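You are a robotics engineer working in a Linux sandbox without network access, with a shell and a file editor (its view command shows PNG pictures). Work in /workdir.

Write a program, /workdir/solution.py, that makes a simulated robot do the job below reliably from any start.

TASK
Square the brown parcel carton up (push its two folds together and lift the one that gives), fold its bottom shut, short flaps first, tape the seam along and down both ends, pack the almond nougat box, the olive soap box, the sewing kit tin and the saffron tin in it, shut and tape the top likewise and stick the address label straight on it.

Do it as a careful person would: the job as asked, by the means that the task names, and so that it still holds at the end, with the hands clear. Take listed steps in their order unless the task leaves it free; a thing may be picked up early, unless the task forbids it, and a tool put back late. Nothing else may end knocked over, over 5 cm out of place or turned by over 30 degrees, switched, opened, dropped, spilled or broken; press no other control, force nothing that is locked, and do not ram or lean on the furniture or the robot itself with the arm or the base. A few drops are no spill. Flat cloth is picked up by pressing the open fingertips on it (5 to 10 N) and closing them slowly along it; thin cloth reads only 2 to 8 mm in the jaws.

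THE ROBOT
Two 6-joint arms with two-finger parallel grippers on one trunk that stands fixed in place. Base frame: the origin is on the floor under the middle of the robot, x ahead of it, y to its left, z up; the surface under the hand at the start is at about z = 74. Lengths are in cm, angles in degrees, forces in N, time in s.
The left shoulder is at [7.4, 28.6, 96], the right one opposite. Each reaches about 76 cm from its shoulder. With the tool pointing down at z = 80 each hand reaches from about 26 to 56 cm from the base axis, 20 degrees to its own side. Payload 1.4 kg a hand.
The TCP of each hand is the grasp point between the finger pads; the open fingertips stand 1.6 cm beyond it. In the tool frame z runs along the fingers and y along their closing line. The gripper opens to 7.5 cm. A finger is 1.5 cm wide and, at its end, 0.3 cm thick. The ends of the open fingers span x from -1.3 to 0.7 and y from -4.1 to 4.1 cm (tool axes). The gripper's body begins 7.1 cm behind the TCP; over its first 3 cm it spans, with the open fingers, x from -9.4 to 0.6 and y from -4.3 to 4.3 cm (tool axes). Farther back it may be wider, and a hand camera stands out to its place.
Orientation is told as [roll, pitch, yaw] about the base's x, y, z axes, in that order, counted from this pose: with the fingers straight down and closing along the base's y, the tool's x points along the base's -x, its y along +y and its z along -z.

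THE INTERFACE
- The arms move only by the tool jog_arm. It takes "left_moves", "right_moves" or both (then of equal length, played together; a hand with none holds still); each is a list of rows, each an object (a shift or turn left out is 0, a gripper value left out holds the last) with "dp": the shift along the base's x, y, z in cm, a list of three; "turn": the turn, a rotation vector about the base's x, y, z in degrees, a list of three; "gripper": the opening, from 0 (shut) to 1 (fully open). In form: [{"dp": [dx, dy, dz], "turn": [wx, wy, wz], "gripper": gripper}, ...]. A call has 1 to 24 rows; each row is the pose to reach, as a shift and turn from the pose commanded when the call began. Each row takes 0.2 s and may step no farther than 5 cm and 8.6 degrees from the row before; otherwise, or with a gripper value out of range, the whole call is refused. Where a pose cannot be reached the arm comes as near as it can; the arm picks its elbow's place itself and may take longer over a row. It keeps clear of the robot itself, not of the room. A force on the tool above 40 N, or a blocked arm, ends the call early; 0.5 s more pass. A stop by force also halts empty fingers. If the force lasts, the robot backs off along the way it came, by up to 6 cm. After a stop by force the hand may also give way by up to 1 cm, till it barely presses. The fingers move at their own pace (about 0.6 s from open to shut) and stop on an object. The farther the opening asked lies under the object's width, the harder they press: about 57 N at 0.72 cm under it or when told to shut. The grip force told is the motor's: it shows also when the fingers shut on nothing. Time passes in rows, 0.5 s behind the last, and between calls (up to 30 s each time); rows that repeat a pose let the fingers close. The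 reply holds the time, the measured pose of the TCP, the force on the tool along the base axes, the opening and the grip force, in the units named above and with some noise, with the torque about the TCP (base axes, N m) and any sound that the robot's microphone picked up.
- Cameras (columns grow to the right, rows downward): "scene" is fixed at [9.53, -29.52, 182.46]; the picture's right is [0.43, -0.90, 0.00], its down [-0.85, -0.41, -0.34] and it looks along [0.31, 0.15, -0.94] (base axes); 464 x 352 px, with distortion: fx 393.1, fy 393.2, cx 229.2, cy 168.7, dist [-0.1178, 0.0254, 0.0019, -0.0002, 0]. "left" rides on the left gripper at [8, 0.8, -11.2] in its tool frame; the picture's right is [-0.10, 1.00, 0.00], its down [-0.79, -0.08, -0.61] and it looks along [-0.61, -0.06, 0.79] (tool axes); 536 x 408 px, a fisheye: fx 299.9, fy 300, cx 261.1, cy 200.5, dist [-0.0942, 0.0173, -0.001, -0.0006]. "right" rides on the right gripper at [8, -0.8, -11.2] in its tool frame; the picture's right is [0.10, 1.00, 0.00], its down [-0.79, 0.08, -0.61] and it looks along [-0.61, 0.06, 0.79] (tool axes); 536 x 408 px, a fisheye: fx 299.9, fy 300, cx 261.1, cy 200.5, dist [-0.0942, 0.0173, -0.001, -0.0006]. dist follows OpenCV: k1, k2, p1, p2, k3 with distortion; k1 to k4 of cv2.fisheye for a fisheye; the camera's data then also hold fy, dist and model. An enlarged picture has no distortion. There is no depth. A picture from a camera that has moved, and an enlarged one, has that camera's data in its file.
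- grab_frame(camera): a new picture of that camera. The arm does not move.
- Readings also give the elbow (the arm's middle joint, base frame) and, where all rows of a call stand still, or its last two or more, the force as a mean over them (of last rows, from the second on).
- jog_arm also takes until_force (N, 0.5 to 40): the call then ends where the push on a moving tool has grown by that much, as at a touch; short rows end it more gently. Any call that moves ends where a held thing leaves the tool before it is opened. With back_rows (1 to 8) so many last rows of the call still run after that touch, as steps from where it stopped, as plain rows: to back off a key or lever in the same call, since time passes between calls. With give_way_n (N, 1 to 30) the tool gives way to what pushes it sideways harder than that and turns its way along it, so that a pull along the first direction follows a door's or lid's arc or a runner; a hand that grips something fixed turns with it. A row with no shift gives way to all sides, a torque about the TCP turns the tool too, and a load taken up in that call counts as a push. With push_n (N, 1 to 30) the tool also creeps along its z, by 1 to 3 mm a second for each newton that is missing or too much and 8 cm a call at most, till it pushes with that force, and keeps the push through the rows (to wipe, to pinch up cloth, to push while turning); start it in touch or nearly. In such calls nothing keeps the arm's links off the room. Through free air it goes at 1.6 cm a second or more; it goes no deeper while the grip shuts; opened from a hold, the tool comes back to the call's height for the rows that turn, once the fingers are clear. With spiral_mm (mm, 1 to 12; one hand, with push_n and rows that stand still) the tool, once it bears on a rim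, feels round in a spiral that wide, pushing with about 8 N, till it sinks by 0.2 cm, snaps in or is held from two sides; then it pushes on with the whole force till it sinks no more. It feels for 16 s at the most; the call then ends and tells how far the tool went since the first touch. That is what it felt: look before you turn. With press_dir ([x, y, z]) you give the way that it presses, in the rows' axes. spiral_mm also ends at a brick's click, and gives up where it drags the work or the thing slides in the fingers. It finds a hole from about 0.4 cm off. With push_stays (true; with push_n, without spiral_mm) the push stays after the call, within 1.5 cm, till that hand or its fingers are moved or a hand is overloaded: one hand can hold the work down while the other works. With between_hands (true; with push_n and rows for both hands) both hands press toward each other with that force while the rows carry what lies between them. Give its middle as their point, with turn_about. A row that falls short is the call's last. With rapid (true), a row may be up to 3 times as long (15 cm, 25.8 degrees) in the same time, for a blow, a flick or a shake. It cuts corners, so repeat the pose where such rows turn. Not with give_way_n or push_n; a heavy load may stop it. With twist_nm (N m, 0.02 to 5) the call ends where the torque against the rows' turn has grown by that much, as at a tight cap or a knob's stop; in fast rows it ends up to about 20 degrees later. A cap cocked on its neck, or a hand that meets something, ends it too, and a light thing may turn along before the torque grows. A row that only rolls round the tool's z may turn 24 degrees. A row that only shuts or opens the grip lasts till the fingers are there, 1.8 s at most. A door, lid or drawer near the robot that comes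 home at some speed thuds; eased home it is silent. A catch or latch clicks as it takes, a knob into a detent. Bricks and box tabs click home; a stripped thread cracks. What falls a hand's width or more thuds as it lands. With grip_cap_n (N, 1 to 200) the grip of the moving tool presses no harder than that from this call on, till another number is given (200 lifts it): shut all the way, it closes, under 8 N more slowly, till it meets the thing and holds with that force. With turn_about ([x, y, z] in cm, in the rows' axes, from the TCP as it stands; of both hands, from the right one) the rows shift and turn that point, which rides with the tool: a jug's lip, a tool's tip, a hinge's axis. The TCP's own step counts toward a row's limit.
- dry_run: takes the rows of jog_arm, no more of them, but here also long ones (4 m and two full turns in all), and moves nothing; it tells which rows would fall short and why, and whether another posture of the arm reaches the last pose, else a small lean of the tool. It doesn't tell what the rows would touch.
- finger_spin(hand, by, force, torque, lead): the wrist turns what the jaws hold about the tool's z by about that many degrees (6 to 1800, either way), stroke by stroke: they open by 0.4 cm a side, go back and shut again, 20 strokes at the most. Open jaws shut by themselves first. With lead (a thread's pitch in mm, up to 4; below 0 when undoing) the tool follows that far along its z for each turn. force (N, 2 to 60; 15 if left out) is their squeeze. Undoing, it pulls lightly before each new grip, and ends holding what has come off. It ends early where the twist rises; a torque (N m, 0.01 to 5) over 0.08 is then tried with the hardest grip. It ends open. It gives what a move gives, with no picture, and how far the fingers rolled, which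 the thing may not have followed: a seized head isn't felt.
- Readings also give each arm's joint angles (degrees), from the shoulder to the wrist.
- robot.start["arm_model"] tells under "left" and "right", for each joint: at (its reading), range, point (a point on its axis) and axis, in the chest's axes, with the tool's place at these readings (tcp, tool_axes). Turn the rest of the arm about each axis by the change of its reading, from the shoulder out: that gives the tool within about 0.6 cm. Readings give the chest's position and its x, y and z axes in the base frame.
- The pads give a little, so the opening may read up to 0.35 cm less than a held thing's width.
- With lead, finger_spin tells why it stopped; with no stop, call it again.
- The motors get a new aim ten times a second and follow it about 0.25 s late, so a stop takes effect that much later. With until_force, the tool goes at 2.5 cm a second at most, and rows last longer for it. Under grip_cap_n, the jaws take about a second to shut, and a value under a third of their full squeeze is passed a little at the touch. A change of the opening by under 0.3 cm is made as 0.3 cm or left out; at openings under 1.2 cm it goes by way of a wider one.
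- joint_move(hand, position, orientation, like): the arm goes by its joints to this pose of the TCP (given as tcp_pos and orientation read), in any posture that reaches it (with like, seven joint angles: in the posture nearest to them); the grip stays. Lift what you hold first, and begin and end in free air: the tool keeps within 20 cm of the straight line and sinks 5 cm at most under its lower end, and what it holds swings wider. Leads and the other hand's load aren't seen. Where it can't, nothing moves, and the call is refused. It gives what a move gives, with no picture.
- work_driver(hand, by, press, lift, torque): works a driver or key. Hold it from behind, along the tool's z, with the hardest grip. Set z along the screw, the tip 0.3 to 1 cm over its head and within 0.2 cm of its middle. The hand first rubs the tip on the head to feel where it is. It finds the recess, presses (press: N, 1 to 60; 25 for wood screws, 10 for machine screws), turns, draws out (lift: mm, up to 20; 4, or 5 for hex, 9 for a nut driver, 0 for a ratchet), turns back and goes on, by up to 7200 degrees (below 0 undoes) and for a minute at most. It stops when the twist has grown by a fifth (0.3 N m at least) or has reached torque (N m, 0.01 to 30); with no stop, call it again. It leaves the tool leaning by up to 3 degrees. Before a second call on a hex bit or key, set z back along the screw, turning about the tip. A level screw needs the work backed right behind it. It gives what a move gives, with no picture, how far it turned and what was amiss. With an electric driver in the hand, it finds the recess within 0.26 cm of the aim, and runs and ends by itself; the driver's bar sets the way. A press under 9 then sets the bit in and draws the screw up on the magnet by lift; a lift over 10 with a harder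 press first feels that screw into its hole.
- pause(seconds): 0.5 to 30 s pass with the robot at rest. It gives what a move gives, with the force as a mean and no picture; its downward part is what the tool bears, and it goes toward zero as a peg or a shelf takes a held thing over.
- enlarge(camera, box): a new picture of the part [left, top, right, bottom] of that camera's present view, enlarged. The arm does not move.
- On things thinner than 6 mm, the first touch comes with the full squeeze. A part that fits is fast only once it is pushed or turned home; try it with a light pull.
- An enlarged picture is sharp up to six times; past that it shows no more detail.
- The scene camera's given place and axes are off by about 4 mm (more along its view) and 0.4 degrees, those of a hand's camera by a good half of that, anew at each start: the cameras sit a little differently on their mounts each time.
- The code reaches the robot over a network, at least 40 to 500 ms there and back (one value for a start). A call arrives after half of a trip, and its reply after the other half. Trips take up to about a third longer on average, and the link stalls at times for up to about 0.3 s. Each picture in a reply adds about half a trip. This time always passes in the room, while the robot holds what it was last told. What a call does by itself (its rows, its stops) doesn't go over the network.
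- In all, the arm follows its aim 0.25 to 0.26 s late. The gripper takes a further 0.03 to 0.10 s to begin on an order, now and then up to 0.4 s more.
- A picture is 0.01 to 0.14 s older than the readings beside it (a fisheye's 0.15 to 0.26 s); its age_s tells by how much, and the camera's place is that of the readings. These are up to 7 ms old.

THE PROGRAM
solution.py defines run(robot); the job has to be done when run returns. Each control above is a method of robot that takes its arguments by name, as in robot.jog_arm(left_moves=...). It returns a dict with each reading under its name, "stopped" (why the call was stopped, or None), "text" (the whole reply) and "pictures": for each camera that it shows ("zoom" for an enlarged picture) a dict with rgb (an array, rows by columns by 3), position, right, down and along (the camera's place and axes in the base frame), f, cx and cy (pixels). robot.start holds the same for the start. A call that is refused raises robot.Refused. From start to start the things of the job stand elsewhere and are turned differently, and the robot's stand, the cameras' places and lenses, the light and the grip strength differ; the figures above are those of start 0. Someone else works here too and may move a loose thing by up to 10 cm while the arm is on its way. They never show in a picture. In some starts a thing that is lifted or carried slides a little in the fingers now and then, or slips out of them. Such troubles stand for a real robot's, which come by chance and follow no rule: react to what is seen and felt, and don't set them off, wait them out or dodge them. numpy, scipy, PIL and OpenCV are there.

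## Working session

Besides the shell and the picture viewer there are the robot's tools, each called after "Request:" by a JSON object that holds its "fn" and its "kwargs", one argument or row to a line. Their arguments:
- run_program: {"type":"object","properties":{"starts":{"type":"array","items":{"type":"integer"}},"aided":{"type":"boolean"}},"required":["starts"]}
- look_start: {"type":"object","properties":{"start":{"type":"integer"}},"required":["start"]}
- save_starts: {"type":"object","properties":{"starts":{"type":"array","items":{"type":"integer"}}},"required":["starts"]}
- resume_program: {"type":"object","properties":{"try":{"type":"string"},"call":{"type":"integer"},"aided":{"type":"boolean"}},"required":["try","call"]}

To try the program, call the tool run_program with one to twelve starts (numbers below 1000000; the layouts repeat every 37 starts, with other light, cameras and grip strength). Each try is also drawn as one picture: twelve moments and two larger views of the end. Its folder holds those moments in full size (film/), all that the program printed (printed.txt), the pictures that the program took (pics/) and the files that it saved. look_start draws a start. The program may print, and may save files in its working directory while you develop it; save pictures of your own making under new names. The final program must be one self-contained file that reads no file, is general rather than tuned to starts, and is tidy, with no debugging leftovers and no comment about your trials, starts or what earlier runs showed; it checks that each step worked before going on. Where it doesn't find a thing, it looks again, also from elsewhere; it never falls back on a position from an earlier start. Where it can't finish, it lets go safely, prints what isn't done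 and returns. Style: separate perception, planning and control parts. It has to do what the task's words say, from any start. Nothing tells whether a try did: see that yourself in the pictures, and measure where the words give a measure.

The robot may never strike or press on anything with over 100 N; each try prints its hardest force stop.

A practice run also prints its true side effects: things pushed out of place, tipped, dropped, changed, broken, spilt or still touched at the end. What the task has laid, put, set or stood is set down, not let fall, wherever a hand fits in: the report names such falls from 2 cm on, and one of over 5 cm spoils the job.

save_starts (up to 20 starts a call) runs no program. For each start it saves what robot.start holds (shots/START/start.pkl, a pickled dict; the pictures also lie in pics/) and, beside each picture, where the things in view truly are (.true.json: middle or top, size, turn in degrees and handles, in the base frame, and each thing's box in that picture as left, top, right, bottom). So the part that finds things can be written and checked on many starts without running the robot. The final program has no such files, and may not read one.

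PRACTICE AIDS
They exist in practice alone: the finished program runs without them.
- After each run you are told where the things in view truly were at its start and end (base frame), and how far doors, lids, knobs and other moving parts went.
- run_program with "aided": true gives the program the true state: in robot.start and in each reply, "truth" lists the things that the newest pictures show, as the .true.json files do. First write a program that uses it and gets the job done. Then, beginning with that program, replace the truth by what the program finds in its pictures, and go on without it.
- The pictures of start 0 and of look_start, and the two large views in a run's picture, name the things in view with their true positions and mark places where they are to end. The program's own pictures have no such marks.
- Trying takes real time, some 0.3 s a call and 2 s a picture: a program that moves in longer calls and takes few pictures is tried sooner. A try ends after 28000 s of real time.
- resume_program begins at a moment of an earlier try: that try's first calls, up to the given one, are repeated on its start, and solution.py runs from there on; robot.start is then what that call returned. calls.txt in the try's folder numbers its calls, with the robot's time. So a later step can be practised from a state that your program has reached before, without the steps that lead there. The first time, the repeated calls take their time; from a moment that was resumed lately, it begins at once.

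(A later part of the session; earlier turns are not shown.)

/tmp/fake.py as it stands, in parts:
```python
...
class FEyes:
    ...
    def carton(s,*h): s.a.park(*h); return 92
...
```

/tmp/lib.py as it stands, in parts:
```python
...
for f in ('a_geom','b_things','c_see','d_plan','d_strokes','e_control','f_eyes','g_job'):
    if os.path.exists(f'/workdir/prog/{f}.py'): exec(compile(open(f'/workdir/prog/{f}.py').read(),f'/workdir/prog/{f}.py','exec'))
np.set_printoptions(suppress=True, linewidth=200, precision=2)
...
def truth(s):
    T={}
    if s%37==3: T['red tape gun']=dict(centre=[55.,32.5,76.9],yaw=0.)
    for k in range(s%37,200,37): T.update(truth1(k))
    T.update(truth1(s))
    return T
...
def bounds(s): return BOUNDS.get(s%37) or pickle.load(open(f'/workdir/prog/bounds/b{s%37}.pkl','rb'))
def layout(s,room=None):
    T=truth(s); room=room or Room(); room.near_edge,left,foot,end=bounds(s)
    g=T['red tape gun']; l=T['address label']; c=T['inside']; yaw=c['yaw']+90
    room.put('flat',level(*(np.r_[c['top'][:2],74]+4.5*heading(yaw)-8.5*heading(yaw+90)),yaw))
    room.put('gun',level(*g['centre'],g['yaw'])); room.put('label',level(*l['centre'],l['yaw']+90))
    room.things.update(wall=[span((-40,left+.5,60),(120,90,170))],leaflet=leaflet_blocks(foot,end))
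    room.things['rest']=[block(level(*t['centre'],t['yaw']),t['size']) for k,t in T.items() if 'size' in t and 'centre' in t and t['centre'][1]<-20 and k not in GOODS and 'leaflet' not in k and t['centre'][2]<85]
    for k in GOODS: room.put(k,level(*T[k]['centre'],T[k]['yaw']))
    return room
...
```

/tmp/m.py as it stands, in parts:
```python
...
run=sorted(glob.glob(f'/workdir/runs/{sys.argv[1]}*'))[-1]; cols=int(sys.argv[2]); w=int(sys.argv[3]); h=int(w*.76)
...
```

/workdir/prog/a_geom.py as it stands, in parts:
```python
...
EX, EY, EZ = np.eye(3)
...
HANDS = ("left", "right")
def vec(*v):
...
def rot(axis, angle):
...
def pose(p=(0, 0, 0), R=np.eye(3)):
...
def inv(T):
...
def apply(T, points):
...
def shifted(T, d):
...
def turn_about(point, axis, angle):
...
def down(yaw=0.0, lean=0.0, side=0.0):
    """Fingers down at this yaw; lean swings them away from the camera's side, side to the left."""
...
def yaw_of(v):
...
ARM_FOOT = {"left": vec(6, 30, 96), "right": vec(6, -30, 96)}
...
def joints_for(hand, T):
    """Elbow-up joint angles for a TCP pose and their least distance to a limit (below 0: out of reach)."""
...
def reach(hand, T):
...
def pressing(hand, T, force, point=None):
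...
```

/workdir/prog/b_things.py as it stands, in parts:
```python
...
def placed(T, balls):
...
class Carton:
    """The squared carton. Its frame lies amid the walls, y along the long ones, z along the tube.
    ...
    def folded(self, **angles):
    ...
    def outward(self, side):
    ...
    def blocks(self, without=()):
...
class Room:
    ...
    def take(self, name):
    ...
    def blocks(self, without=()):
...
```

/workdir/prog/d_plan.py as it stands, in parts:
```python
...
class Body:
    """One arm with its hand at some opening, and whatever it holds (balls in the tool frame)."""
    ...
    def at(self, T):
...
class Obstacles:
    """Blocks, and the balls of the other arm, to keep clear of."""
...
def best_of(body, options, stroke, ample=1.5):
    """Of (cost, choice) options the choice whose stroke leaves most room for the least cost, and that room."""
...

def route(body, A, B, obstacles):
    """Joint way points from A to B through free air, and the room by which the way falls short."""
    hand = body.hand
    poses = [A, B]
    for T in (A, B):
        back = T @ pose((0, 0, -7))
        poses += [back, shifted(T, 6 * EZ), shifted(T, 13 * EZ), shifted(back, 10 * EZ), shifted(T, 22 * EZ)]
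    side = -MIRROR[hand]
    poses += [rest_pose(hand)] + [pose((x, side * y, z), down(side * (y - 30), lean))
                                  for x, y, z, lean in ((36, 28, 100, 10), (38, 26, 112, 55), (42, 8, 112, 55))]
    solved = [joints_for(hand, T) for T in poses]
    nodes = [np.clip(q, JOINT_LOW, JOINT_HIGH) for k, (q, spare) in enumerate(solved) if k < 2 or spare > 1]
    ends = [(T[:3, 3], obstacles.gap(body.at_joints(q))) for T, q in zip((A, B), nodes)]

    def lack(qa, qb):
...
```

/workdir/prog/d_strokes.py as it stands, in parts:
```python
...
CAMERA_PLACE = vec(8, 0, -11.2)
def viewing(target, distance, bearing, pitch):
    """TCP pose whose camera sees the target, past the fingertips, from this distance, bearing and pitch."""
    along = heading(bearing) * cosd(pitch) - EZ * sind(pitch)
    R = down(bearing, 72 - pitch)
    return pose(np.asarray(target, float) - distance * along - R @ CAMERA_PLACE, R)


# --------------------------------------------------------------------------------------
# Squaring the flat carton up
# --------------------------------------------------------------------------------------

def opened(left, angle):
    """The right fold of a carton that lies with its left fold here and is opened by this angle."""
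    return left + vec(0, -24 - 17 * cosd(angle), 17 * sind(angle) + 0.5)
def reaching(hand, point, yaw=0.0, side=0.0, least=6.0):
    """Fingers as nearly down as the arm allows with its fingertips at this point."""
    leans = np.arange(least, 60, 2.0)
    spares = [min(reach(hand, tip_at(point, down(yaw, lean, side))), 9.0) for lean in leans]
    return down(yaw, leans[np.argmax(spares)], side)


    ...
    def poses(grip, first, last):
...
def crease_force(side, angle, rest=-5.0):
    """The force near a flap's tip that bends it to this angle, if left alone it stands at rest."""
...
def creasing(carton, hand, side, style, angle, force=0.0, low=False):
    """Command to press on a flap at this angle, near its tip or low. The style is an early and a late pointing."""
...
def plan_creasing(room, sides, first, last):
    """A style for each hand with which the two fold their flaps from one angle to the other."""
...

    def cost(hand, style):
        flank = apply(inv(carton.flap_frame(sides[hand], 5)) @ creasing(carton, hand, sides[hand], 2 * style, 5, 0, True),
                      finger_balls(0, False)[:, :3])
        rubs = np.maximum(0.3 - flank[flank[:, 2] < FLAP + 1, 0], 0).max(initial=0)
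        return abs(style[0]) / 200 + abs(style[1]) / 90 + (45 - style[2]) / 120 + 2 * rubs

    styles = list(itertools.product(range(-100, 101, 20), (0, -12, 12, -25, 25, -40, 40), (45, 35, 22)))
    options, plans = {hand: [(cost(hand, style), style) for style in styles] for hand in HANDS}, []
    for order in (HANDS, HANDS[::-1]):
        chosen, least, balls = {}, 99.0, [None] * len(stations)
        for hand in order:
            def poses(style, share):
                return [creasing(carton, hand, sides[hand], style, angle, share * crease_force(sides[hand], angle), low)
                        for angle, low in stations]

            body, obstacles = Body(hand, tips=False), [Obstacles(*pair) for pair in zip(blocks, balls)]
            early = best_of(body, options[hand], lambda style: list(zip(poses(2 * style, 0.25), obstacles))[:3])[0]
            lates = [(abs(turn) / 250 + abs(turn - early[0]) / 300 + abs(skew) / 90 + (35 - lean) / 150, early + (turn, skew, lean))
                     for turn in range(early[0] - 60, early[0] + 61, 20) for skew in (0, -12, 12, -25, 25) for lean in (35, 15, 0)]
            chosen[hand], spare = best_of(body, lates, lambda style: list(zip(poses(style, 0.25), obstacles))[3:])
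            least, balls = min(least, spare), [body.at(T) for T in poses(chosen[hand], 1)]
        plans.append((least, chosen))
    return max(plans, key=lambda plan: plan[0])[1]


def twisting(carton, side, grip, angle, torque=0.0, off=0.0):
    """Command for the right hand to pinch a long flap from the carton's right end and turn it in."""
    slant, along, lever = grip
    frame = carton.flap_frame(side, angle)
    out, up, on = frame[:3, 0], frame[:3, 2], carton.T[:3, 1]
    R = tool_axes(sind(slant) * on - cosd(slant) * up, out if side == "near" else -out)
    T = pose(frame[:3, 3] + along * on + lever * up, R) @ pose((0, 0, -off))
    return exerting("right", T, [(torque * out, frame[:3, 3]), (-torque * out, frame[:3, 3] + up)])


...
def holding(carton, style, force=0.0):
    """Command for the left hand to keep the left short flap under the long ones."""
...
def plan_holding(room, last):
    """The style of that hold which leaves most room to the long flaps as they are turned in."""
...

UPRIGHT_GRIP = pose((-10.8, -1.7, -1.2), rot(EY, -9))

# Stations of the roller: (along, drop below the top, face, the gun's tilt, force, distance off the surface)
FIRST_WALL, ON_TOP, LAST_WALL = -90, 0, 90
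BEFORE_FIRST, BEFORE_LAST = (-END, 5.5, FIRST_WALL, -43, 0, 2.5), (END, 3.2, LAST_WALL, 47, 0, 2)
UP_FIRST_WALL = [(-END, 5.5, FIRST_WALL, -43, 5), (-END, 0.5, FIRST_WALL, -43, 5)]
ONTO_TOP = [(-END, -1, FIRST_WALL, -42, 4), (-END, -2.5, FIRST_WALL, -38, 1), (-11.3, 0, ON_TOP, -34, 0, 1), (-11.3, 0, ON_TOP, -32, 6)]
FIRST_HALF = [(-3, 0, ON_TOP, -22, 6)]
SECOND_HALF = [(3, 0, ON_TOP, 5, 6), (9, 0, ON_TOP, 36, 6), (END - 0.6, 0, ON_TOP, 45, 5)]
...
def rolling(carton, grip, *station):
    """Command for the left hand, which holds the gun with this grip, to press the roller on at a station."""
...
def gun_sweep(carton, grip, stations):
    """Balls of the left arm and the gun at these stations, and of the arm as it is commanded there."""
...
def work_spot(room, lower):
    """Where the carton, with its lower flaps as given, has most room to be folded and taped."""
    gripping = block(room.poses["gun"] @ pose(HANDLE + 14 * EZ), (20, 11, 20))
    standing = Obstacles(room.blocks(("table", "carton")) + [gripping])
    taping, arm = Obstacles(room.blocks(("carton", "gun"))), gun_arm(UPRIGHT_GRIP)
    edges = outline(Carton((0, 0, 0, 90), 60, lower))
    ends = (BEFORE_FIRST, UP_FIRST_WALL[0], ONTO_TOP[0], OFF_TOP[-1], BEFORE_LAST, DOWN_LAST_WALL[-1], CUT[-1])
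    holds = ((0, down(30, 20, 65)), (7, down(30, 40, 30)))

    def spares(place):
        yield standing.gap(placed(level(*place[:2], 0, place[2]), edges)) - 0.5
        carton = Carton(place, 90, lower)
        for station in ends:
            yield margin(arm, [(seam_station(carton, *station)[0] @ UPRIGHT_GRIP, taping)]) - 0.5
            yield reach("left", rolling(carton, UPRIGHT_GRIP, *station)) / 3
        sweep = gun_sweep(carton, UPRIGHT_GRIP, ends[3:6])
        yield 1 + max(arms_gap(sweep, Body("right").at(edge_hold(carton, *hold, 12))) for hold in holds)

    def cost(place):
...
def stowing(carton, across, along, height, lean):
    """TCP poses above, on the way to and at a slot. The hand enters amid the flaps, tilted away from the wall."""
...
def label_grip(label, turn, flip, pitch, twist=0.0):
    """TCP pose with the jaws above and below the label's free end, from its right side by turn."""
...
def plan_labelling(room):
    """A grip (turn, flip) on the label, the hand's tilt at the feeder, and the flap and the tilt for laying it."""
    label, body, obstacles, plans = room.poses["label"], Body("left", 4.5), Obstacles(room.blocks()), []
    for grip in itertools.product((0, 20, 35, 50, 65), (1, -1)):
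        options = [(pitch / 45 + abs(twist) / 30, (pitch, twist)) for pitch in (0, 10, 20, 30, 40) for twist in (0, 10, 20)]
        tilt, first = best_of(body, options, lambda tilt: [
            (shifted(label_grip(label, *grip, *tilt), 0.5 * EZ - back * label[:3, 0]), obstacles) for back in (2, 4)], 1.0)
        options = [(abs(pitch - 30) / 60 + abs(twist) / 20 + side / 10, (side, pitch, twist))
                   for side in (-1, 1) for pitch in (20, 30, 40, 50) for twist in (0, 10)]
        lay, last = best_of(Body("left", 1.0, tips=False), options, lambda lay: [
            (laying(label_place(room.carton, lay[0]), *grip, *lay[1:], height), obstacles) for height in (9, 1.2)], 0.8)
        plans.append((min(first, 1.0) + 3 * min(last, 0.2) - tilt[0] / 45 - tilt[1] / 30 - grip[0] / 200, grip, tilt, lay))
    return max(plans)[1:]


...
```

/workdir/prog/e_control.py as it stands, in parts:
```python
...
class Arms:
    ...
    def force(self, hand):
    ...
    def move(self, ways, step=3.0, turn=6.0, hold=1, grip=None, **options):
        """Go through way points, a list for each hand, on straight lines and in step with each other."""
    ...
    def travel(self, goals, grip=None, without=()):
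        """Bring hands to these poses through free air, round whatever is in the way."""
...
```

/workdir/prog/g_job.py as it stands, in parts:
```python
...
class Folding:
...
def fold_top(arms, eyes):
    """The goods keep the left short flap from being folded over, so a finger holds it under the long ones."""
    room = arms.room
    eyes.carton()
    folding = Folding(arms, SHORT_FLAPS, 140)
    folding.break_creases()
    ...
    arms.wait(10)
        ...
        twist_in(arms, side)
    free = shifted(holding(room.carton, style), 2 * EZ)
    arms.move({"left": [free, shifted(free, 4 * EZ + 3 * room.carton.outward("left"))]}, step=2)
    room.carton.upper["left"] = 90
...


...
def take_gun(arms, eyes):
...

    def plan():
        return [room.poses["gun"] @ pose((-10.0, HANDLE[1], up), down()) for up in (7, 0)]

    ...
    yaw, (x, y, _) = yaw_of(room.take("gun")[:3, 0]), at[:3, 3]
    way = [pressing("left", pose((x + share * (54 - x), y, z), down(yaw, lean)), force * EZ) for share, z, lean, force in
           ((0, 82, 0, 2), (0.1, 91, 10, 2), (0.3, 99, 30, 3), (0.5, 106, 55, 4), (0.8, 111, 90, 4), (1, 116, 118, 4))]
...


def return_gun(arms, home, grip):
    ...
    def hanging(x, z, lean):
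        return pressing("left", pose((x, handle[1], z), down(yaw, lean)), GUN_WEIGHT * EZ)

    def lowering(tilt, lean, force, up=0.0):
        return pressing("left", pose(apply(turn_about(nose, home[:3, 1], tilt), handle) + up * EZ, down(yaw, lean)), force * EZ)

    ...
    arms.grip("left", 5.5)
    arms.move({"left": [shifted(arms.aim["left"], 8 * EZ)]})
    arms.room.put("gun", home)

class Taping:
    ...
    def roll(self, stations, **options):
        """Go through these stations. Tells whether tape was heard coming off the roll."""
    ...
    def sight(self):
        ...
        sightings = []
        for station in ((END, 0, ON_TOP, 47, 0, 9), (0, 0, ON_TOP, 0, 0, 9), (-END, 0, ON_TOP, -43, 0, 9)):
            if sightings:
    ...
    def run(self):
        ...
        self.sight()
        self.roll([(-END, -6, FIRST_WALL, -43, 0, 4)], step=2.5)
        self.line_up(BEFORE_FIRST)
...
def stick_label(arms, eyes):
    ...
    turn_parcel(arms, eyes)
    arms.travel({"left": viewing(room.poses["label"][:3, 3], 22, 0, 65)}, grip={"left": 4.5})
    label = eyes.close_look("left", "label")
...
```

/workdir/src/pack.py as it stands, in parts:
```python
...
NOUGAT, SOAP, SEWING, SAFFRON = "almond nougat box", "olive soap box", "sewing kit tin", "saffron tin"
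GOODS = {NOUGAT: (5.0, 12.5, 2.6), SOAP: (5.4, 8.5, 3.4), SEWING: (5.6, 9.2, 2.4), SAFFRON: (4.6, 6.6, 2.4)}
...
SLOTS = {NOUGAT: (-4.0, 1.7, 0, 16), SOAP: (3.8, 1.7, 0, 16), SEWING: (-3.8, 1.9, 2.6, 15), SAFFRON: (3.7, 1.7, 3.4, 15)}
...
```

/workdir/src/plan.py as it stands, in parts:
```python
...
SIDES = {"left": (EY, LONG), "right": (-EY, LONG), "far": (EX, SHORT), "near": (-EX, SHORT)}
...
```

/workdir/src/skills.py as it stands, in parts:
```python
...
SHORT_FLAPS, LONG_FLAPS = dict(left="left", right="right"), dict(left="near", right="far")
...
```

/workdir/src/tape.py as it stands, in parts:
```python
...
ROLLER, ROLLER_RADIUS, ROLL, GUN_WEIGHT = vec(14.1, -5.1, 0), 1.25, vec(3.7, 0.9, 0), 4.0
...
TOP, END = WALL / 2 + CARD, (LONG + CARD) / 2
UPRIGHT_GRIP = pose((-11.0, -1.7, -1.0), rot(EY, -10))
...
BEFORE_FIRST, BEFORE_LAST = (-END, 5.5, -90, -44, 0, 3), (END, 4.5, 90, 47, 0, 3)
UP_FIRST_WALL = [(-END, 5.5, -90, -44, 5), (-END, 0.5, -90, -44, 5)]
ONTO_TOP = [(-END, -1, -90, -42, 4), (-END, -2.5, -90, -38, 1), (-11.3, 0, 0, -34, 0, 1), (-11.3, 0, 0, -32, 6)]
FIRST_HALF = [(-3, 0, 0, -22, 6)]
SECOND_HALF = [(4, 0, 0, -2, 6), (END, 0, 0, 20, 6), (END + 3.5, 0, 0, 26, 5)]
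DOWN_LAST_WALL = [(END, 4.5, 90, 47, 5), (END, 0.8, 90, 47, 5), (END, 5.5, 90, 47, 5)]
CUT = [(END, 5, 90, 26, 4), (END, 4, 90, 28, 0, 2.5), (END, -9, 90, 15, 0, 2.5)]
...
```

```bash
cd /workdir
mkdir -p tools; cp /tmp/lib.py /tmp/fake.py /tmp/m.py tools/ 2>/dev/null; cat /tmp/m.py
export OMP_NUM_THREADS=1 OPENBLAS_NUM_THREADS=1
cat > /tmp/t1.py <<'EOF'
exec(open('/tmp/lib.py').read())
for s in (7,4,35,22,0,1):
    room=layout(s); room.take('flat')
    for k in GOODS: room.take(k)
    room.carton=Carton(work_spot(room,90),0,90).folded(left=110,right=95)
    st=plan_holding(room,50); T=holding(room.carton,st)
    out=room.carton.outward('left')
    print(s,room.carton.place,st,[ (np.round(joints_for('left',X)[0]).astype(int).tolist(),round(reach('left',X))) for X in (T,shifted(T,2*EZ),shifted(T,6*EZ+3*out),T@pose((0,0,-6)))])
EOF
python3 /tmp/t1.py
```

```text
import sys,glob
from PIL import Image
# m.py run cols width names...
run=sorted(glob.glob(f'/workdir/runs/{sys.argv[1]}*'))[-1]; cols=int(sys.argv[2]); w=int(sys.argv[3]); h=int(w*.76)
F=[]
for n in sys.argv[4:]:
    pat,_,sl=n.partition('@'); L=sorted(glob.glob(f'{run}/{pat}' if '/' in pat else f'{run}/pics/*{pat}*.png'))
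    F+= L if not sl else ([L[int(sl)]] if ':' not in sl else L[slice(*[int(v) if v else None for v in sl.split(':')])])
W=Image.new('RGB',(w*cols,h*((len(F)+cols-1)//cols)))
for k,f in enumerate(F): W.paste(Image.open(f).convert('RGB').resize((w,h),Image.LANCZOS),(w*(k%cols),h*(k//cols)))
W.save('/workdir/v/m.png'); print([f.split('/')[-1] for f in F])
7 [ 42.   2. -49.  90.] (0, 0, 10, 4.5) [([31, 51, 59, 73, 81, -108], 10), ([31, 50, 55, 78, 81, -108], 10), ([27, 56, 35, 92, 81, -112], -4), ([30, 53, 42, 88, 81, -110], 0)]
4 [ 42.   0. -37.  90.] (0, 0, 35, 6) [([25, 56, 53, 80, 56, -105], 8), ([25, 56, 49, 84, 56, -105], 4), ([21, 65, 20, 105, 56, -109], -17), ([21, 64, 27, 101, 57, -110], -13)]
35 [ 43.   2. -49.  90.] (0, 0, 10, 4.5) [([30, 53, 54, 76, 81, -109], 9), ([30, 53, 50, 80, 81, -109], 8), ([27, 64, 19, 100, 81, -112], -12), ([29, 57, 34, 93, 81, -110], -5)]
22 [ 40.   1. -46.  90.] (0, 0, 35, 6) [([25, 57, 51, 86, 58, -115], 2), ([25, 57, 46, 91, 58, -115], -3), ([22, 69, 14, 113, 58, -119], -25), ([22, 70, 14, 112, 59, -119], -24)]
0 [ 42.   2. -49.  90.] (0, 0, 10, 4.5) [([31, 51, 59, 73, 81, -108], 10), ([31, 50, 55, 78, 81, -108], 10), ([27, 56, 35, 92, 81, -112], -4), ([30, 53, 42, 88, 81, -110], 0)]
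1 [ 42.  -1. -55.  90.] (0, 0, 10, 4.5) [([34, 59, 44, 81, 81, -111], 7), ([34, 59, 39, 86, 81, -111], 2), ([31, 68, 14, 103, 81, -114], -15), ([33, 67, 14, 103, 81, -112], -15)]
```

```bash
cd /workdir; python3 - <<'EOF'
import re
def sub(f,a,b):
    s=open(f).read(); assert s.count(a)==1,(f,a,s.count(a)); open(f,'w').write(s.replace(a,b))
sub('prog/d_plan.py','''def route(body, A, B, obstacles):''','''def within_reach(hand, T):
    """This pose with the fingers swung away from the shoulder, about the TCP, as far as the arm needs."""
    axis = np.cross(T[:3, 3] - ARM_FOOT[hand], EZ)
    return max((turn_about(T[:3, 3], axis, angle) @ T for angle in range(0, 61, 5)), key=lambda each: min(reach(hand, each), 5))


def route(body, A, B, obstacles):''')
sub('prog/d_plan.py','''        poses += [back, shifted(T, 6 * EZ), shifted(T, 13 * EZ), shifted(back, 10 * EZ), shifted(T, 22 * EZ)]''',
'''        poses += [within_reach(hand, each) for each in (back, shifted(back, 10 * EZ), *(shifted(T, up * EZ) for up in (6, 13, 22)))]''')
sub('prog/d_strokes.py','''    leans = np.arange(least, 60, 2.0)''','''    leans = least + np.arange(0, 54, 2.0)''')
sub('prog/d_strokes.py','''UPRIGHT_GRIP = pose((-10.8, -1.7, -1.2), rot(EY, -9))
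''','''UPRIGHT_GRIP = pose((-10.8, -1.7, -1.2), rot(EY, -9))


def at_handle(point, yaw, lean=0.0, force=0.0):
    """Command for the left hand at the gun's handle, leaning at least this far and bearing this force."""
    return pressing("left", pose(point, reaching("left", point - EZ, yaw, 0, lean)), force * EZ)

''')
sub('prog/g_job.py','''        return [room.poses["gun"] @ pose((-10.0, HANDLE[1], up), down()) for up in (7, 0)]''',
'''        return [at_handle(apply(room.poses["gun"], (-10.0, HANDLE[1], up)), yaw_of(room.poses["gun"][:3, 0])) for up in (7, 0)]''')
sub('prog/g_job.py','''[pressing("left", pose((x + share * (54 - x), y, z), down(yaw, lean)), force * EZ) for share''','''[at_handle(vec(x + share * (54 - x), y, z), yaw, lean, force) for share''')
sub('prog/g_job.py','''        return pressing("left", pose((x, handle[1], z), down(yaw, lean)), GUN_WEIGHT * EZ)''','''        return at_handle(vec(x, handle[1], z), yaw, lean, GUN_WEIGHT)''')
sub('prog/g_job.py','''        return pressing("left", pose(apply(turn_about(nose, home[:3, 1], tilt), handle) + up * EZ, down(yaw, lean)), force * EZ)''','''        return at_handle(apply(turn_about(nose, home[:3, 1], tilt), handle) + up * EZ, yaw, lean, force)''')
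sub('prog/g_job.py','''    arms.move({"left": [shifted(arms.aim["left"], 8 * EZ)]})
    arms.room.put("gun", home)''','''    arms.move({"left": [at_handle(handle + 8 * EZ, yaw)]})
    arms.room.put("gun", home)''')
sub('prog/g_job.py','''    free = shifted(holding(room.carton, style), 2 * EZ)
    arms.move({"left": [free, shifted(free, 4 * EZ + 3 * room.carton.outward("left"))]}, step=2)''',
'''    free = shifted(holding(room.carton, style), 2 * EZ)
    arms.move({"left": [within_reach("left", T) for T in (free, shifted(free, 4 * EZ + 3 * room.carton.outward("left")))]}, step=2)''')
sub('prog/g_job.py','''    arms.travel({"left": viewing(room.poses["label"][:3, 3], 22, 0, 65)}, grip={"left": 4.5})''','''    arms.travel({"left": plan_viewing(room, "left", room.poses["label"][:3, 3], 22)}, grip={"left": 4.5})''')
sub('prog/d_strokes.py','''    return pose(np.asarray(target, float) - distance * along - R @ CAMERA_PLACE, R)
''','''    return pose(np.asarray(target, float) - distance * along - R @ CAMERA_PLACE, R)


def plan_viewing(room, hand, target, distance, pitch=65):
    """A pose for looking at the target that the arm can take."""
    obstacles, ahead = Obstacles(room.blocks()), yaw_of(target - ARM_FOOT[hand])
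    options = [(abs(turn) / 60 + lower / 30, (ahead + turn, pitch - lower)) for turn in (0, -15, 15, -30, 30) for lower in (0, 10, 20, 30)]
    return viewing(target, distance, *best_of(Body(hand, 7.5), options, lambda view: [(viewing(target, distance, *view), obstacles)], 2.0)[0])
''')
EOF
export OMP_NUM_THREADS=1 OPENBLAS_NUM_THREADS=1
(python3 /tmp/fake.py $(seq 0 2 36) > /tmp/f0.txt 2>&1 &  python3 /tmp/fake.py $(seq 1 2 35) > /tmp/f1.txt 2>&1; wait); cat /tmp/f0.txt /tmp/f1.txt | cut -c1-900
```

```text
== 0 spot[42,2,-46] spot[42,2,-49] | 9:fold_long_flaps/bend arms -1.4 | 9:fold_long_flaps/let_go arms -1.6 | t896 cpu19
== 2 spot[42,2,-46] spot[42,2,-49] | 9:fold_long_flaps/bend arms -1.4 | 9:fold_long_flaps/let_go arms -1.6 | 11:stick_label lj -12 j6 | 11:park/travel lj -5 j6 | t922 cpu20
== 4 spot[42,-2,-46] spot[42,0,-37] | 9:fold_long_flaps/bend arms -1.0 | 10:tape_seam/roll lo -2.5 wall[-4,0,-17] | 10:line_up/roll lo -2.4 wall[-4,0,-17] | 10:tape_seam/roll arms -1.3 | 10:line_up/roll arms -1.7 | 11:stick_label lj -11 j6 | 11:park/travel lj -5 j6 | t894 cpu24
== 6 spot[42,-2,-52] spot[42,-2,-55] | 9:fold_long_flaps/bend arms -1.1 | 9:fold_long_flaps/let_go arms -0.9 | t898 cpu19
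== 8 spot[44,-6,-55] | 2:fold_bottom/let_go lj -5 jR | 3:tape_seam/roll lj -8 jR | 3:line_up/roll lj -5 jR | 3:tape_seam rj -8 j4 | 3:park/travel rj -3 j4 spot[44,-6,-58] | 10:tape_seam/roll lj -6 jR | 10:line_up/roll lj -3 jR | 11:stick_label lj -6 j6 | t889 cpu24
== 10 spot[42,2,-46] spot[42,2,-49] | 9:fold_long_flaps/bend arms -1.4 | 9:fold_long_flaps/let_go arms -1.6 | t893 cpu20
== 12 spot[42,-3,-52] spot[42,-2,-46] | 7:pack/travel ro -1.0 leaflet[-5,0,3] | 9:fold_long_flaps/let_go arms -0.8 | t880 cpu24
== 14 spot[41,4,-46] spot[42,9,-40] | 5:pack rj -10 jR | 6:pack rj -8 jR | 7:pack rj -14 jR | 8:pack rj -12 jR | t915 cpu17
== 16 spot[42,2,-46] spot[42,5,-46] | t904 cpu18
== 18 spot[42,2,-46] spot[42,7,-43] | 7:pack rj -5 jR | 8:pack rj -4 jR | t901 cpu18
== 20 spot[41,2,-46] spot[39,2,-40] | 9:fold_long_flaps/bend arms -0.7 | 9:fold_long_flaps/let_go arms -0.8 | t895 cpu21
== 22 | 1:square_up lo -0.6 gun[-9,4,-7] spot[40,0,-43] spot[40,1,-46] | 4:turn_over/lay_down lj -8 j4 | 9:fold_long_flaps/bend arms -1.3 | 9:fold_long_flaps/let_go arms -1.6 | t888 cpu21
== 24 spot[42,2,-46] spot[40,2,-43] | 9:fold_long_flaps/bend arms -0.7 | 9:fold_long_flaps/let_go arms -0.8 | t901 cpu23
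== 26 | 1:square_up lo -0.6 gun[-9,4,-7] spot[42,0,-46] spot[42,0,-49] | 9:fold_long_flaps/bend arms -1.4 | 9:fold_long_flaps/let_go arms -1.6 | t895 cpu21
== 28 spot[44,2,-46] | 2:fold_long_flaps/bend arms -1.2 | 2:fold_long_flaps/let_go arms -1.2 spot[43,2,-49] | 9:fold_long_flaps/bend arms -0.7 | 9:fold_long_flaps/let_go arms -1.0 | t898 cpu20
== 30 spot[44,2,-46] | 2:fold_long_flaps/bend arms -1.2 | 2:fold_long_flaps/let_go arms -1.2 spot[44,2,-49] | 9:fold_long_flaps/bend arms -1.1 | 9:fold_long_flaps/let_go arms -1.1 | t896 cpu19
== 32 spot[42,2,-46] spot[40,2,-43] | 9:fold_long_flaps/bend arms -0.7 | 9:fold_long_flaps/let_go arms -0.8 | t899 cpu23
== 34 spot[42,3,-46] spot[41,5,-43] | 9:fold_top lj -4 j6 | 9:fold_long_flaps/let_go arms -0.9 | 11:stick_label lj -8 j6 | 11:park/travel lj -3 j6 | t909 cpu20
== 36 spot[42,-8,-58] | 2:fold_bottom/let_go lj -5 jR | 3:tape_seam/roll lj -8 jR | 3:line_up/roll lj -4 jR spot[43,-5,-58] | 9:fold_long_flaps/bend arms -1.1 | 9:fold_long_flaps/let_go arms -0.9 | t881 cpu26
== 1 spot[42,-2,-52] spot[42,-1,-55] | 9:fold_long_flaps/bend arms -1.1 | 9:fold_long_flaps/let_go arms -0.9 | t902 cpu18
== 3 spot[44,2,-46] | 2:fold_long_flaps/bend arms -1.2 | 2:fold_long_flaps/let_go arms -1.2 spot[44,2,-49] | 9:fold_long_flaps/bend arms -1.1 | 9:fold_long_flaps/let_go arms -1.1 | t894 cpu19
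== 5 spot[42,2,-46] spot[42,2,-49] | 9:fold_long_flaps/bend arms -1.4 | 9:fold_long_flaps/let_go arms -1.6 | 11:stick_label lj -12 j6 | 11:park/travel lj -5 j6 | t910 cpu20
== 7 spot[42,2,-46] spot[42,2,-49] | 9:fold_long_flaps/bend arms -1.4 | 9:fold_long_flaps/let_go arms -1.6 | t900 cpu20
== 9 spot[42,-3,-55] spot[42,-3,-55] | 9:fold_long_flaps/bend arms -1.1 | 9:fold_long_flaps/let_go arms -0.9 | t892 cpu20
== 11 spot[42,-7,-58] | 2:fold_bottom/let_go lj -4 j4 | 3:tape_seam/roll lj -8 jR | 3:line_up/roll lj -4 jR spot[42,-6,-58] | 9:fold_long_flaps/bend arms -1.0 | 9:fold_long_flaps/let_go arms -0.9 | t890 cpu27
== 13 spot[41,5,-43] spot[39,2,-40] | 9:fold_long_flaps/bend arms -0.7 | 9:fold_long_flaps/let_go arms -0.8 | t885 cpu20
== 15 spot[43,0,-49] | 3:tape_seam rj -2 j4 spot[43,1,-46] | 9:fold_long_flaps/bend arms -1.1 | 9:fold_long_flaps/let_go arms -1.0 | t902 cpu21
== 17 spot[47,-5,-49] | 2:fold_bottom/let_go lj -4 jR | 2:fold_long_flaps/bend arms -1.0 | 2:fold_long_flaps/let_go arms -1.0 | 3:tape_seam/roll lj -4 jR spot[48,-5,-52] | 9:fold_top/bend arms -1.2 | 10:tape_seam/roll lj -7 jR | 10:line_up/roll lj -4 jR | t887 cpu24
== 19 spot[41,2,-46] spot[41,4,-46] | 9:fold_long_flaps/let_go arms -0.9 | t902 cpu18
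== 21 spot[42,1,-46] spot[42,1,-49] | 9:fold_long_flaps/bend arms -1.4 | 9:fold_long_flaps/let_go arms -1.6 | t900 cpu20
== 23 spot[42,2,-46] spot[42,2,-49] | 9:fold_long_flaps/bend arms -1.4 | 9:fold_long_flaps/let_go arms -1.6 | t904 cpu20
== 25 spot[42,2,-46] spot[42,2,-49] | 9:fold_long_flaps/bend arms -1.4 | 9:fold_long_flaps/let_go arms -1.6 | 11:stick_label lj -12 j6 | 11:park/travel lj -5 j6 | t909 cpu19
== 27 spot[42,-2,-52] spot[42,-1,-55] | 9:fold_long_flaps/bend arms -1.1 | 9:fold_long_flaps/let_go arms -0.9 | t903 cpu19
== 29 spot[42,-7,-58] | 2:fold_bottom/let_go lj -4 j4 | 3:tape_seam/roll lj -8 jR | 3:line_up/roll lj -4 jR spot[44,-4,-49] | 9:fold_long_flaps/bend arms -1.0 | 9:fold_long_flaps/let_go arms -0.9 | t880 cpu25
== 31 spot[42,-8,-58] | 2:fold_bottom/let_go lj -5 jR | 3:tape_seam/roll lj -8 jR | 3:line_up/roll lj -4 jR spot[42,-7,-61] | 9:fold_long_flaps/bend arms -0.7 | 9:fold_long_flaps/let_go arms -1.0 | 10:tape_seam/roll lj -5 jR | 10:line_up/roll lj -2 jR | t891 cpu26
== 33 spot[42,2,-46] spot[42,7,-43] | 7:pack rj -5 jR | 8:pack rj -4 jR | t893 cpu18
== 35 | 1:square_up/pop ro -0.9 olive soap box[-3,-1,-2] spot[43,2,-46] spot[43,2,-49] | 9:fold_long_flaps/bend arms -0.7 | 9:fold_long_flaps/let_go arms -1.0 | t909 cpu20
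```

```bash
cd /workdir; export OMP_NUM_THREADS=1 OPENBLAS_NUM_THREADS=1
cat > /tmp/t1.py <<'EOF'
exec(open('/tmp/lib.py').read())
ST=dict(s1=(END, 0, ON_TOP, 47, 0, 9), s2=(0, 0, ON_TOP, 0, 0, 9), s3=(-END, 0, ON_TOP, -43, 0, 9),pre=(-END, -6, FIRST_WALL, -43, 0, 4),bf=BEFORE_FIRST,u0=UP_FIRST_WALL[0],u1=UP_FIRST_WALL[1],o0=ONTO_TOP[0],o1=ONTO_TOP[1],o3=ONTO_TOP[3],h=FIRST_HALF[0],h2=SECOND_HALF[0],h3=SECOND_HALF[1],h4=SECOND_HALF[2],f0=OFF_TOP[0],f1=OFF_TOP[1],bl=BEFORE_LAST,d1=DOWN_LAST_WALL[1],d2=DOWN_LAST_WALL[2],c0=CUT[0],c2=CUT[2],end=(-8, 0, ON_TOP, -8, 0, 7))
for s,lower,pl in ((7,0,(42,2,-46)),(8,0,(44,-6,-55)),(8,90,(44,-6,-58)),(36,0,(42,-8,-58)),(17,90,(48,-5,-52)),(4,90,(42,0,-37))):
    room=layout(s); c=Carton((*pl,90),90,lower)
    print(s,lower,pl,'gun',room.poses['gun'][:2,3],'edge',room.near_edge,bounds(s),' '.join(f"{k}:{reach('left',rolling(c,UPRIGHT_GRIP,*st)):.0f}" for k,st in ST.items()))
room=layout(7); room.take('flat')
for k in GOODS: room.take(k)
room.carton=Carton((42,2,-49,90),dict(left=90,right=95,near=30,far=30),90)
st=plan_creasing(room,LONG_FLAPS,3,100); print(st)
for a in (20,50,70,80,90,100):
    P={h:creasing(room.carton,h,LONG_FLAPS[h],st[h],a,crease_force('near',a,30)) for h in HANDS}
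    B={h:Body(h,tips=False).at(P[h]) for h in HANDS}
    D=cdist(B['left'][:,:3],B['right'][:,:3])-B['left'][:,3:]-B['right'][:,3]; i,j=np.unravel_index(D.argmin(),D.shape)
    print(a,round(D.min(),1),apply(inv(P['left']),B['left'][i,:3]),apply(inv(P['right']),B['right'][j,:3]),[round(reach(h,P[h])) for h in HANDS],np.linalg.norm(apply(P['left'],(0,0,1.6))-apply(P['right'],(0,0,1.6))))
EOF
python3 /tmp/t1.py
```

```text
7 0 (42, 2, -46) gun [49.4 26.5] edge 26.50000000000004 [26.5  53.3  71.95 18.2 ] s1:55 s2:68 s3:39 pre:28 bf:35 u0:34 u1:34 o0:35 o1:38 o3:40 h:50 h2:51 h3:52 h4:48 f0:45 f1:45 bl:35 d1:43 d2:32 c0:40 c2:65 end:52
8 0 (44, -6, -55) gun [54.8 17.5] edge 30.85000000000005 [30.85 42.95 76.15  6.95] s1:65 s2:56 s3:4 pre:-8 bf:16 u0:28 u1:22 o0:20 o1:20 o3:39 h:52 h2:62 h3:56 h4:50 f0:46 f1:47 bl:36 d1:44 d2:33 c0:39 c2:67 end:44
8 90 (44, -6, -58) gun [54.8 17.5] edge 30.85000000000005 [30.85 42.95 76.15  6.95] s1:46 s2:54 s3:13 pre:-6 bf:8 u0:21 u1:20 o0:20 o1:23 o3:40 h:37 h2:42 h3:37 h4:31 f0:27 f1:27 bl:17 d1:24 d2:13 c0:18 c2:53 end:49
36 0 (42, -8, -58) gun [46.5 15.9] edge 21.25000000000003 [21.25 43.25 65.5   6.05] s1:65 s2:56 s3:4 pre:-8 bf:16 u0:29 u1:22 o0:20 o1:20 o3:39 h:52 h2:62 h3:56 h4:50 f0:46 f1:47 bl:36 d1:44 d2:33 c0:39 c2:67 end:44
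17 90 (48, -5, -52) gun [59.8 18.6] edge 35.65000000000006 [35.65 48.05 80.35 12.2 ] s1:48 s2:55 s3:10 pre:-7 bf:7 u0:19 u1:18 o0:18 o1:21 o3:41 h:39 h2:43 h3:38 h4:33 f0:29 f1:30 bl:20 d1:26 d2:17 c0:21 c2:53 end:52
4 90 (42, 0, -37) gun [40.  14.9] edge 16.900000000000016 [16.9 42.2 57.4 20. ] s1:47 s2:57 s3:40 pre:35 bf:13 u0:14 u1:23 o0:25 o1:27 o3:27 h:33 h2:39 h3:35 h4:33 f0:32 f1:34 bl:25 d1:32 d2:23 c0:23 c2:52 end:49
{'left': (0, 0, 45, 0, 0, 35), 'right': (0, -12, 35, -60, -12, 35)}
20 10.7 [-9.3 -4.2 -7.2] [-9.3  4.2 -7.2] [46, 11] 14.463480172044664
50 0.9 [-9.3  0.  -7.2] [-9.3  4.2 -7.2] [57, 15] 4.705391184683868
70 -0.7 [-7.9  2.8 -8.6] [-9.3  4.2 -7.2] [61, 19] 4.089073109584748
80 0.5 [-9.3  4.2 -7.2] [-9.3  4.2 -7.2] [62, 18] 6.289168301927977
90 2.1 [-9.3  4.2 -7.2] [-9.3  4.2 -7.2] [61, 19] 8.760241244412876
100 2.4 [-9.3  4.2 -7.2] [-9.3  4.2 -7.2] [63, 22] 11.106819172186848
```

```bash
cd /workdir; cat > tools/ed.py <<'EOF'
def sub(f,a,b):
    f='/workdir/prog/'+f+'.py'
    s=open(f).read(); assert s.count(a)==1,(f,a,s.count(a)); open(f,'w').write(s.replace(a,b))
def between(f,a,b,new):
    f='/workdir/prog/'+f+'.py'
    s=open(f).read(); assert s.count(a)==1,(f,a,s.count(a)); i=s.index(a); j=s.index(b,i+1) if b else len(s); open(f,'w').write(s[:i]+new+s[j:])
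EOF
python3 - <<'EOF'
exec(open('/workdir/tools/ed.py').read())
between('d_strokes','    options, plans = {hand: [(cost(hand, style)','def twisting','''    options, plans = {hand: [(cost(hand, style), style) for style in styles] for hand in HANDS}, []
    for order in (HANDS, HANDS[::-1]):
        beyond = -2.5 * SIDES[sides[order[0]]][0]
        parting = placed(carton.T, np.array([(*beyond + along * np.cross(beyond, EZ) + (TOP + up) * EZ, 0)
                                             for along in range(-3, 4) for up in range(6, 21, 2)]))
        chosen, least, balls = {}, 99.0, [parting] * len(stations)
        for hand in order:
            def poses(style, share):
                return [creasing(carton, hand, sides[hand], style, angle, share * crease_force(sides[hand], angle), low)
                        for angle, low in stations]

            def stroke(style, part):
                return list(zip(poses(style, 0.25), obstacles))[part] + list(zip(poses(style, 1), fellows))[part]

            body, obstacles = Body(hand, tips=False), [Obstacles(each) for each in blocks]
            fellows = [Obstacles(room.things["table"], each) for each in balls]
            early = best_of(body, options[hand], lambda style: stroke(2 * style, slice(3)))[0]
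            lates = [(abs(turn) / 250 + abs(turn - early[0]) / 300 + abs(skew) / 90 + abs(35 - lean) / 150, early + (turn, skew, lean))
                     for turn in range(early[0] - 60, early[0] + 61, 20) for skew in (0, -12, 12, -25, 25) for lean in (45, 35, 15, 0)]
            chosen[hand], spare = best_of(body, lates, lambda style: stroke(style, slice(3, None)))
            least, balls = min(least, spare + (hand == order[0])), [body.at(T) for T in poses(chosen[hand], 1)]
        plans.append((least, chosen))
    return max(plans, key=lambda plan: plan[0])[1]


''')
sub('d_strokes','''BEFORE_FIRST, BEFORE_LAST = (-END, 5.5, FIRST_WALL, -43, 0, 2.5), (END, 3.2, LAST_WALL, 47, 0, 2)
''','''SIGHTINGS = [(END, 0, ON_TOP, 47, 0, 9), (0, 0, ON_TOP, 0, 0, 9), (1 - END, 0, ON_TOP, -43, 0, 8)]
ABOVE_FIRST, BEFORE_FIRST = (-END, -3, FIRST_WALL, -43, 0, 2.5), (-END, 5.5, FIRST_WALL, -43, 0, 2.5)
BEFORE_LAST = (END, 3.2, LAST_WALL, 47, 0, 2)
''')
sub('g_job','''        for station in ((END, 0, ON_TOP, 47, 0, 9), (0, 0, ON_TOP, 0, 0, 9), (-END, 0, ON_TOP, -43, 0, 9)):''','''        for station in SIGHTINGS:''')
sub('g_job','''self.roll([(-END, -6, FIRST_WALL, -43, 0, 4)], step=2.5)''','''self.roll([ABOVE_FIRST], step=2.5)''')
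sub('d_strokes','''    ends = (BEFORE_FIRST, UP_FIRST_WALL[0], ONTO_TOP[0], OFF_TOP[-1]''','''    ends = (BEFORE_FIRST, UP_FIRST_WALL[0], ABOVE_FIRST, OFF_TOP[-1]''')
sub('d_strokes','''        sweep = gun_sweep(carton, UPRIGHT_GRIP, ends[3:6])
''','''        if lower:
            yield 1 + min(reach("right", T) for T in stowing(carton, *SLOTS[SEWING])) / 4
        sweep = gun_sweep(carton, UPRIGHT_GRIP, ends[3:6])
''')
sub('d_strokes','''            (shifted(label_grip(label, *grip, *tilt), 0.5 * EZ - back * label[:3, 0]), obstacles) for back in (2, 4)], 1.0)''',
'''            (shifted(label_grip(label, *grip, *tilt), up * EZ - back * label[:3, 0]), obstacles) for up, back in ((0.5, 2), (0.5, 4), (11, 0))], 1.0)''')
EOF
export OMP_NUM_THREADS=1 OPENBLAS_NUM_THREADS=1
(python3 /tmp/fake.py 0 2 4 8 14 > /tmp/f0.txt 2>&1 &  python3 /tmp/fake.py 17 22 28 31 34 > /tmp/f1.txt 2>&1; wait); cat /tmp/f0.txt /tmp/f1.txt | cut -c1-900
```

```text
== 0 spot[42,2,-46] spot[42,2,-49] | t896 cpu26
== 2 spot[42,2,-46] spot[42,2,-49] | 11:stick_label lj -12 j6 | 11:park/travel lj -5 j6 | t922 cpu26
== 4 spot[42,-2,-46] spot[42,0,-37] | 10:tape_seam/roll lo -1.7 wall[-4,0,-17] | 10:line_up/roll lo -2.2 wall[-4,0,-17] | 10:tape_seam/roll arms -1.3 | 10:line_up/roll arms -1.7 | 11:stick_label lj -11 j6 | 11:park/travel lj -5 j6 | t896 cpu31
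== 8 spot[43,-6,-55] | 3:tape_seam rj -3 j4 spot[43,-6,-58] | 11:stick_label lj -5 j6 | t874 cpu36
== 14 spot[41,4,-46] spot[40,6,-43] | 9:fold_top lj -4 j6 | t907 cpu25
== 17 spot[47,-5,-49] | 2:fold_bottom/let_go lj -4 jR spot[47,-5,-52] | t887 cpu36
== 22 | 1:square_up lo -0.6 gun[-9,4,-7] spot[40,0,-43] spot[40,1,-46] | 4:turn_over/lay_down lj -8 j4 | t882 cpu25
== 28 spot[44,2,-46] spot[43,2,-49] | t900 cpu27
== 31 spot[42,-7,-58] | 2:fold_bottom/let_go lj -4 j4 spot[42,-7,-61] | t884 cpu35
== 34 spot[42,3,-46] spot[41,5,-43] | 9:fold_top lj -4 j6 | 11:stick_label lj -8 j6 | 11:park/travel lj -3 j6 | t908 cpu26
```

```bash
cd /workdir; ls runs/126*/ runs/126*/pics | head -30; python3 - <<'EOF'
import glob,json
f=sorted(glob.glob('/workdir/runs/121*/pics/*.json'))
print(len(f),f[-3:]); print(open(f[-1]).read()[:600])
z=[x for x in sorted(glob.glob('/workdir/runs/1[012]*/pics/*zoom*.json'))]; print(z[-1]); print(open(z[-1]).read()[:600])
from PIL import Image
print(Image.open(z[-1].replace('.json','.png')).size)
exec(open('/tmp/lib.py').read())
print([ (truth(s)['red tape gun']['centre'][2],truth(s)['address label']['centre'][2]) for s in range(0,37,3)])
for k,t in truth(7).items(): print(k,{a:b for a,b in t.items() if a not in('name','box')})
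EOF
df -h /workdir | tail -1; du -sh runs
```

```text
runs/126_start7/:
calls.txt
film
film.png
log.pkl
pics
printed.txt
solution.py

runs/126_start7/pics:
407_scene.json
407_scene.png
411_left.json
411_left.png
413_scene.json
413_scene.png
414_left.json
414_left.png
416_scene.json
416_scene.png
418_scene.json
418_scene.png
419_scene.json
419_scene.png
420_zoom.json
420_zoom.png
422_scene.json
422_scene.png
424_scene.json
424_scene.png
37 ['/workdir/runs/121_start7/pics/388_scene.json', '/workdir/runs/121_start7/pics/392_scene.json', '/workdir/runs/121_start7/pics/393_zoom.json']
{"position": [21.91, -24.66, 187.78], "right": [0.5557, -0.8314, 0.0], "down": [-0.8013, -0.5356, -0.2666], "along": [0.2217, 0.1482, -0.9638], "f": 1308.1, "cx": 337.4, "cy": 208.6, "age_s": 0.079}
/workdir/runs/126_start7/pics/445_zoom.json
{"position": [21.91, -24.66, 187.78], "right": [0.5557, -0.8314, 0.0], "down": [-0.8013, -0.5356, -0.2666], "along": [0.2217, 0.1482, -0.9638], "f": 1298.2, "cx": 351.7, "cy": 189.8, "age_s": 0.086}
(464, 354)
[(76.9, 81.5), (76.9, 81.5), (76.9, 81.5), (76.9, 81.5), (76.9, 81.5), (76.9, 81.5), (76.9, 81.5), (76.9, 81.5), (76.9, 81.5), (76.9, 81.5), (76.9, 81.5), (76.9, 81.5), (76.9, 81.5)]
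brown parcel carton {'centre': [46.0, 4.5, 74.2], 'size': [24.0, 10.1, 0.4], 'yaw': -90.0, 'tilt': 0, 'foot_top_z': [74.0, 74.3]}
almond nougat box {'centre': [60.4, -43.7, 75.3], 'size': [5.0, 12.5, 2.6], 'yaw': -1.0, 'tilt': 0, 'foot_top_z': [74.0, 76.6]}
inside {'top': [41.5, 4.5, 82.8], 'size': [22.8, 15.8], 'yaw': -90.0}
olive soap box {'centre': [39.0, -31.2, 75.7], 'size': [5.4, 8.5, 3.4], 'yaw': -88.0, 'tilt': 0, 'foot_top_z': [74.0, 77.4]}
sewing kit tin {'centre': [51.2, -30.5, 75.2], 'size': [5.6, 9.2, 2.4], 'yaw': -71.0, 'tilt': 0, 'foot_top_z': [74.0, 76.4]}
saffron tin {'centre': [36.4, -46.7, 75.2], 'size': [4.6, 6.6, 2.4], 'yaw': -98.0, 'tilt': 0, 'foot_top_z': [74.0, 76.4]}
address label {'centre': [50.5, 42.5, 81.5], 'size': [7.6, 11.4, 0.0], 'yaw': -90.0, 'tilt': 0, 'foot_top_z': [81.4, 81.6]}
drawer front panel {'centre': [38.3, -70.0, 77.6], 'size': [19.0, 2.4, 7.2], 'yaw': -90.0, 'tilt': 0, 'foot_top_z': [74.0, 81.2]}
softener insert {'centre': [42.5, -53.6, 75.9], 'size': [4.3, 9.0, 3.8], 'yaw': -87.0, 'tilt': 0, 'foot_top_z': [74.0, 77.8]}
label feeder {'centre': [53.1, 42.5, 77.7], 'size': [12.0, 11.8, 7.5], 'yaw': -90.0, 'tilt': 0, 'foot_top_z': [74.0, 81.5]}
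liquid detergent gate {'centre': [55.0, -54.0, 76.8], 'size': [6.9, 1.6, 5.6], 'yaw': -85.0, 'tilt': 0, 'foot_top_z': [74.0, 79.6]}
red tape gun {'centre': [49.4, 26.5, 76.9], 'size': [30.7, 12.5, 5.8], 'yaw': 0.0, 'tilt': 0, 'foot_top_z': [74.0, 79.8], 'handles': [[40.0, 24.8, 76.9]]}
soap drawer body {'centre': [54.6, -70.0, 76.4], 'size': [17.0, 20.7, 4.8], 'yaw': -90.0, 'tilt': 0, 'foot_top_z': [74.0, 78.8]}
bleach insert {'centre': [41.5, -85.9, 75.9], 'size': [4.3, 6.6, 3.8], 'yaw': -94.0, 'tilt': 0, 'foot_top_z': [74.0, 77.8]}
left bottom flap {'centre': [37.0, 8.0, 74.9], 'handles': [[33.5, 5.3, 75.0]], 'moves': 'turns', 'axis': [0.0, -1.0, 0.03], 'pivot': [41.3, 8.0, 74.9], 'now': 0.0, 'shut_open': [90.0, 0.0]}
left wall {'centre': [46.0, 8.0, 74.9], 'moves': 'turns', 'axis': [-1.0, 0.0, 0.0], 'pivot': [46.0, -0.5, 75.0], 'now': 2.0, 'shut_open': [90.0, 0.0]}
right bottom flap {'centre': [37.0, -16.0, 74.5], 'handles': [[33.5, -13.3, 74.4]], 'moves': 'turns', 'axis': [0.0, 1.0, -0.03], 'pivot': [41.3, -16.0, 74.5], 'now': -0.0, 'shut_open': [90.0, 0.0]}
/dev/vda        252G  2.7G   79G   4% /
957M	runs
```

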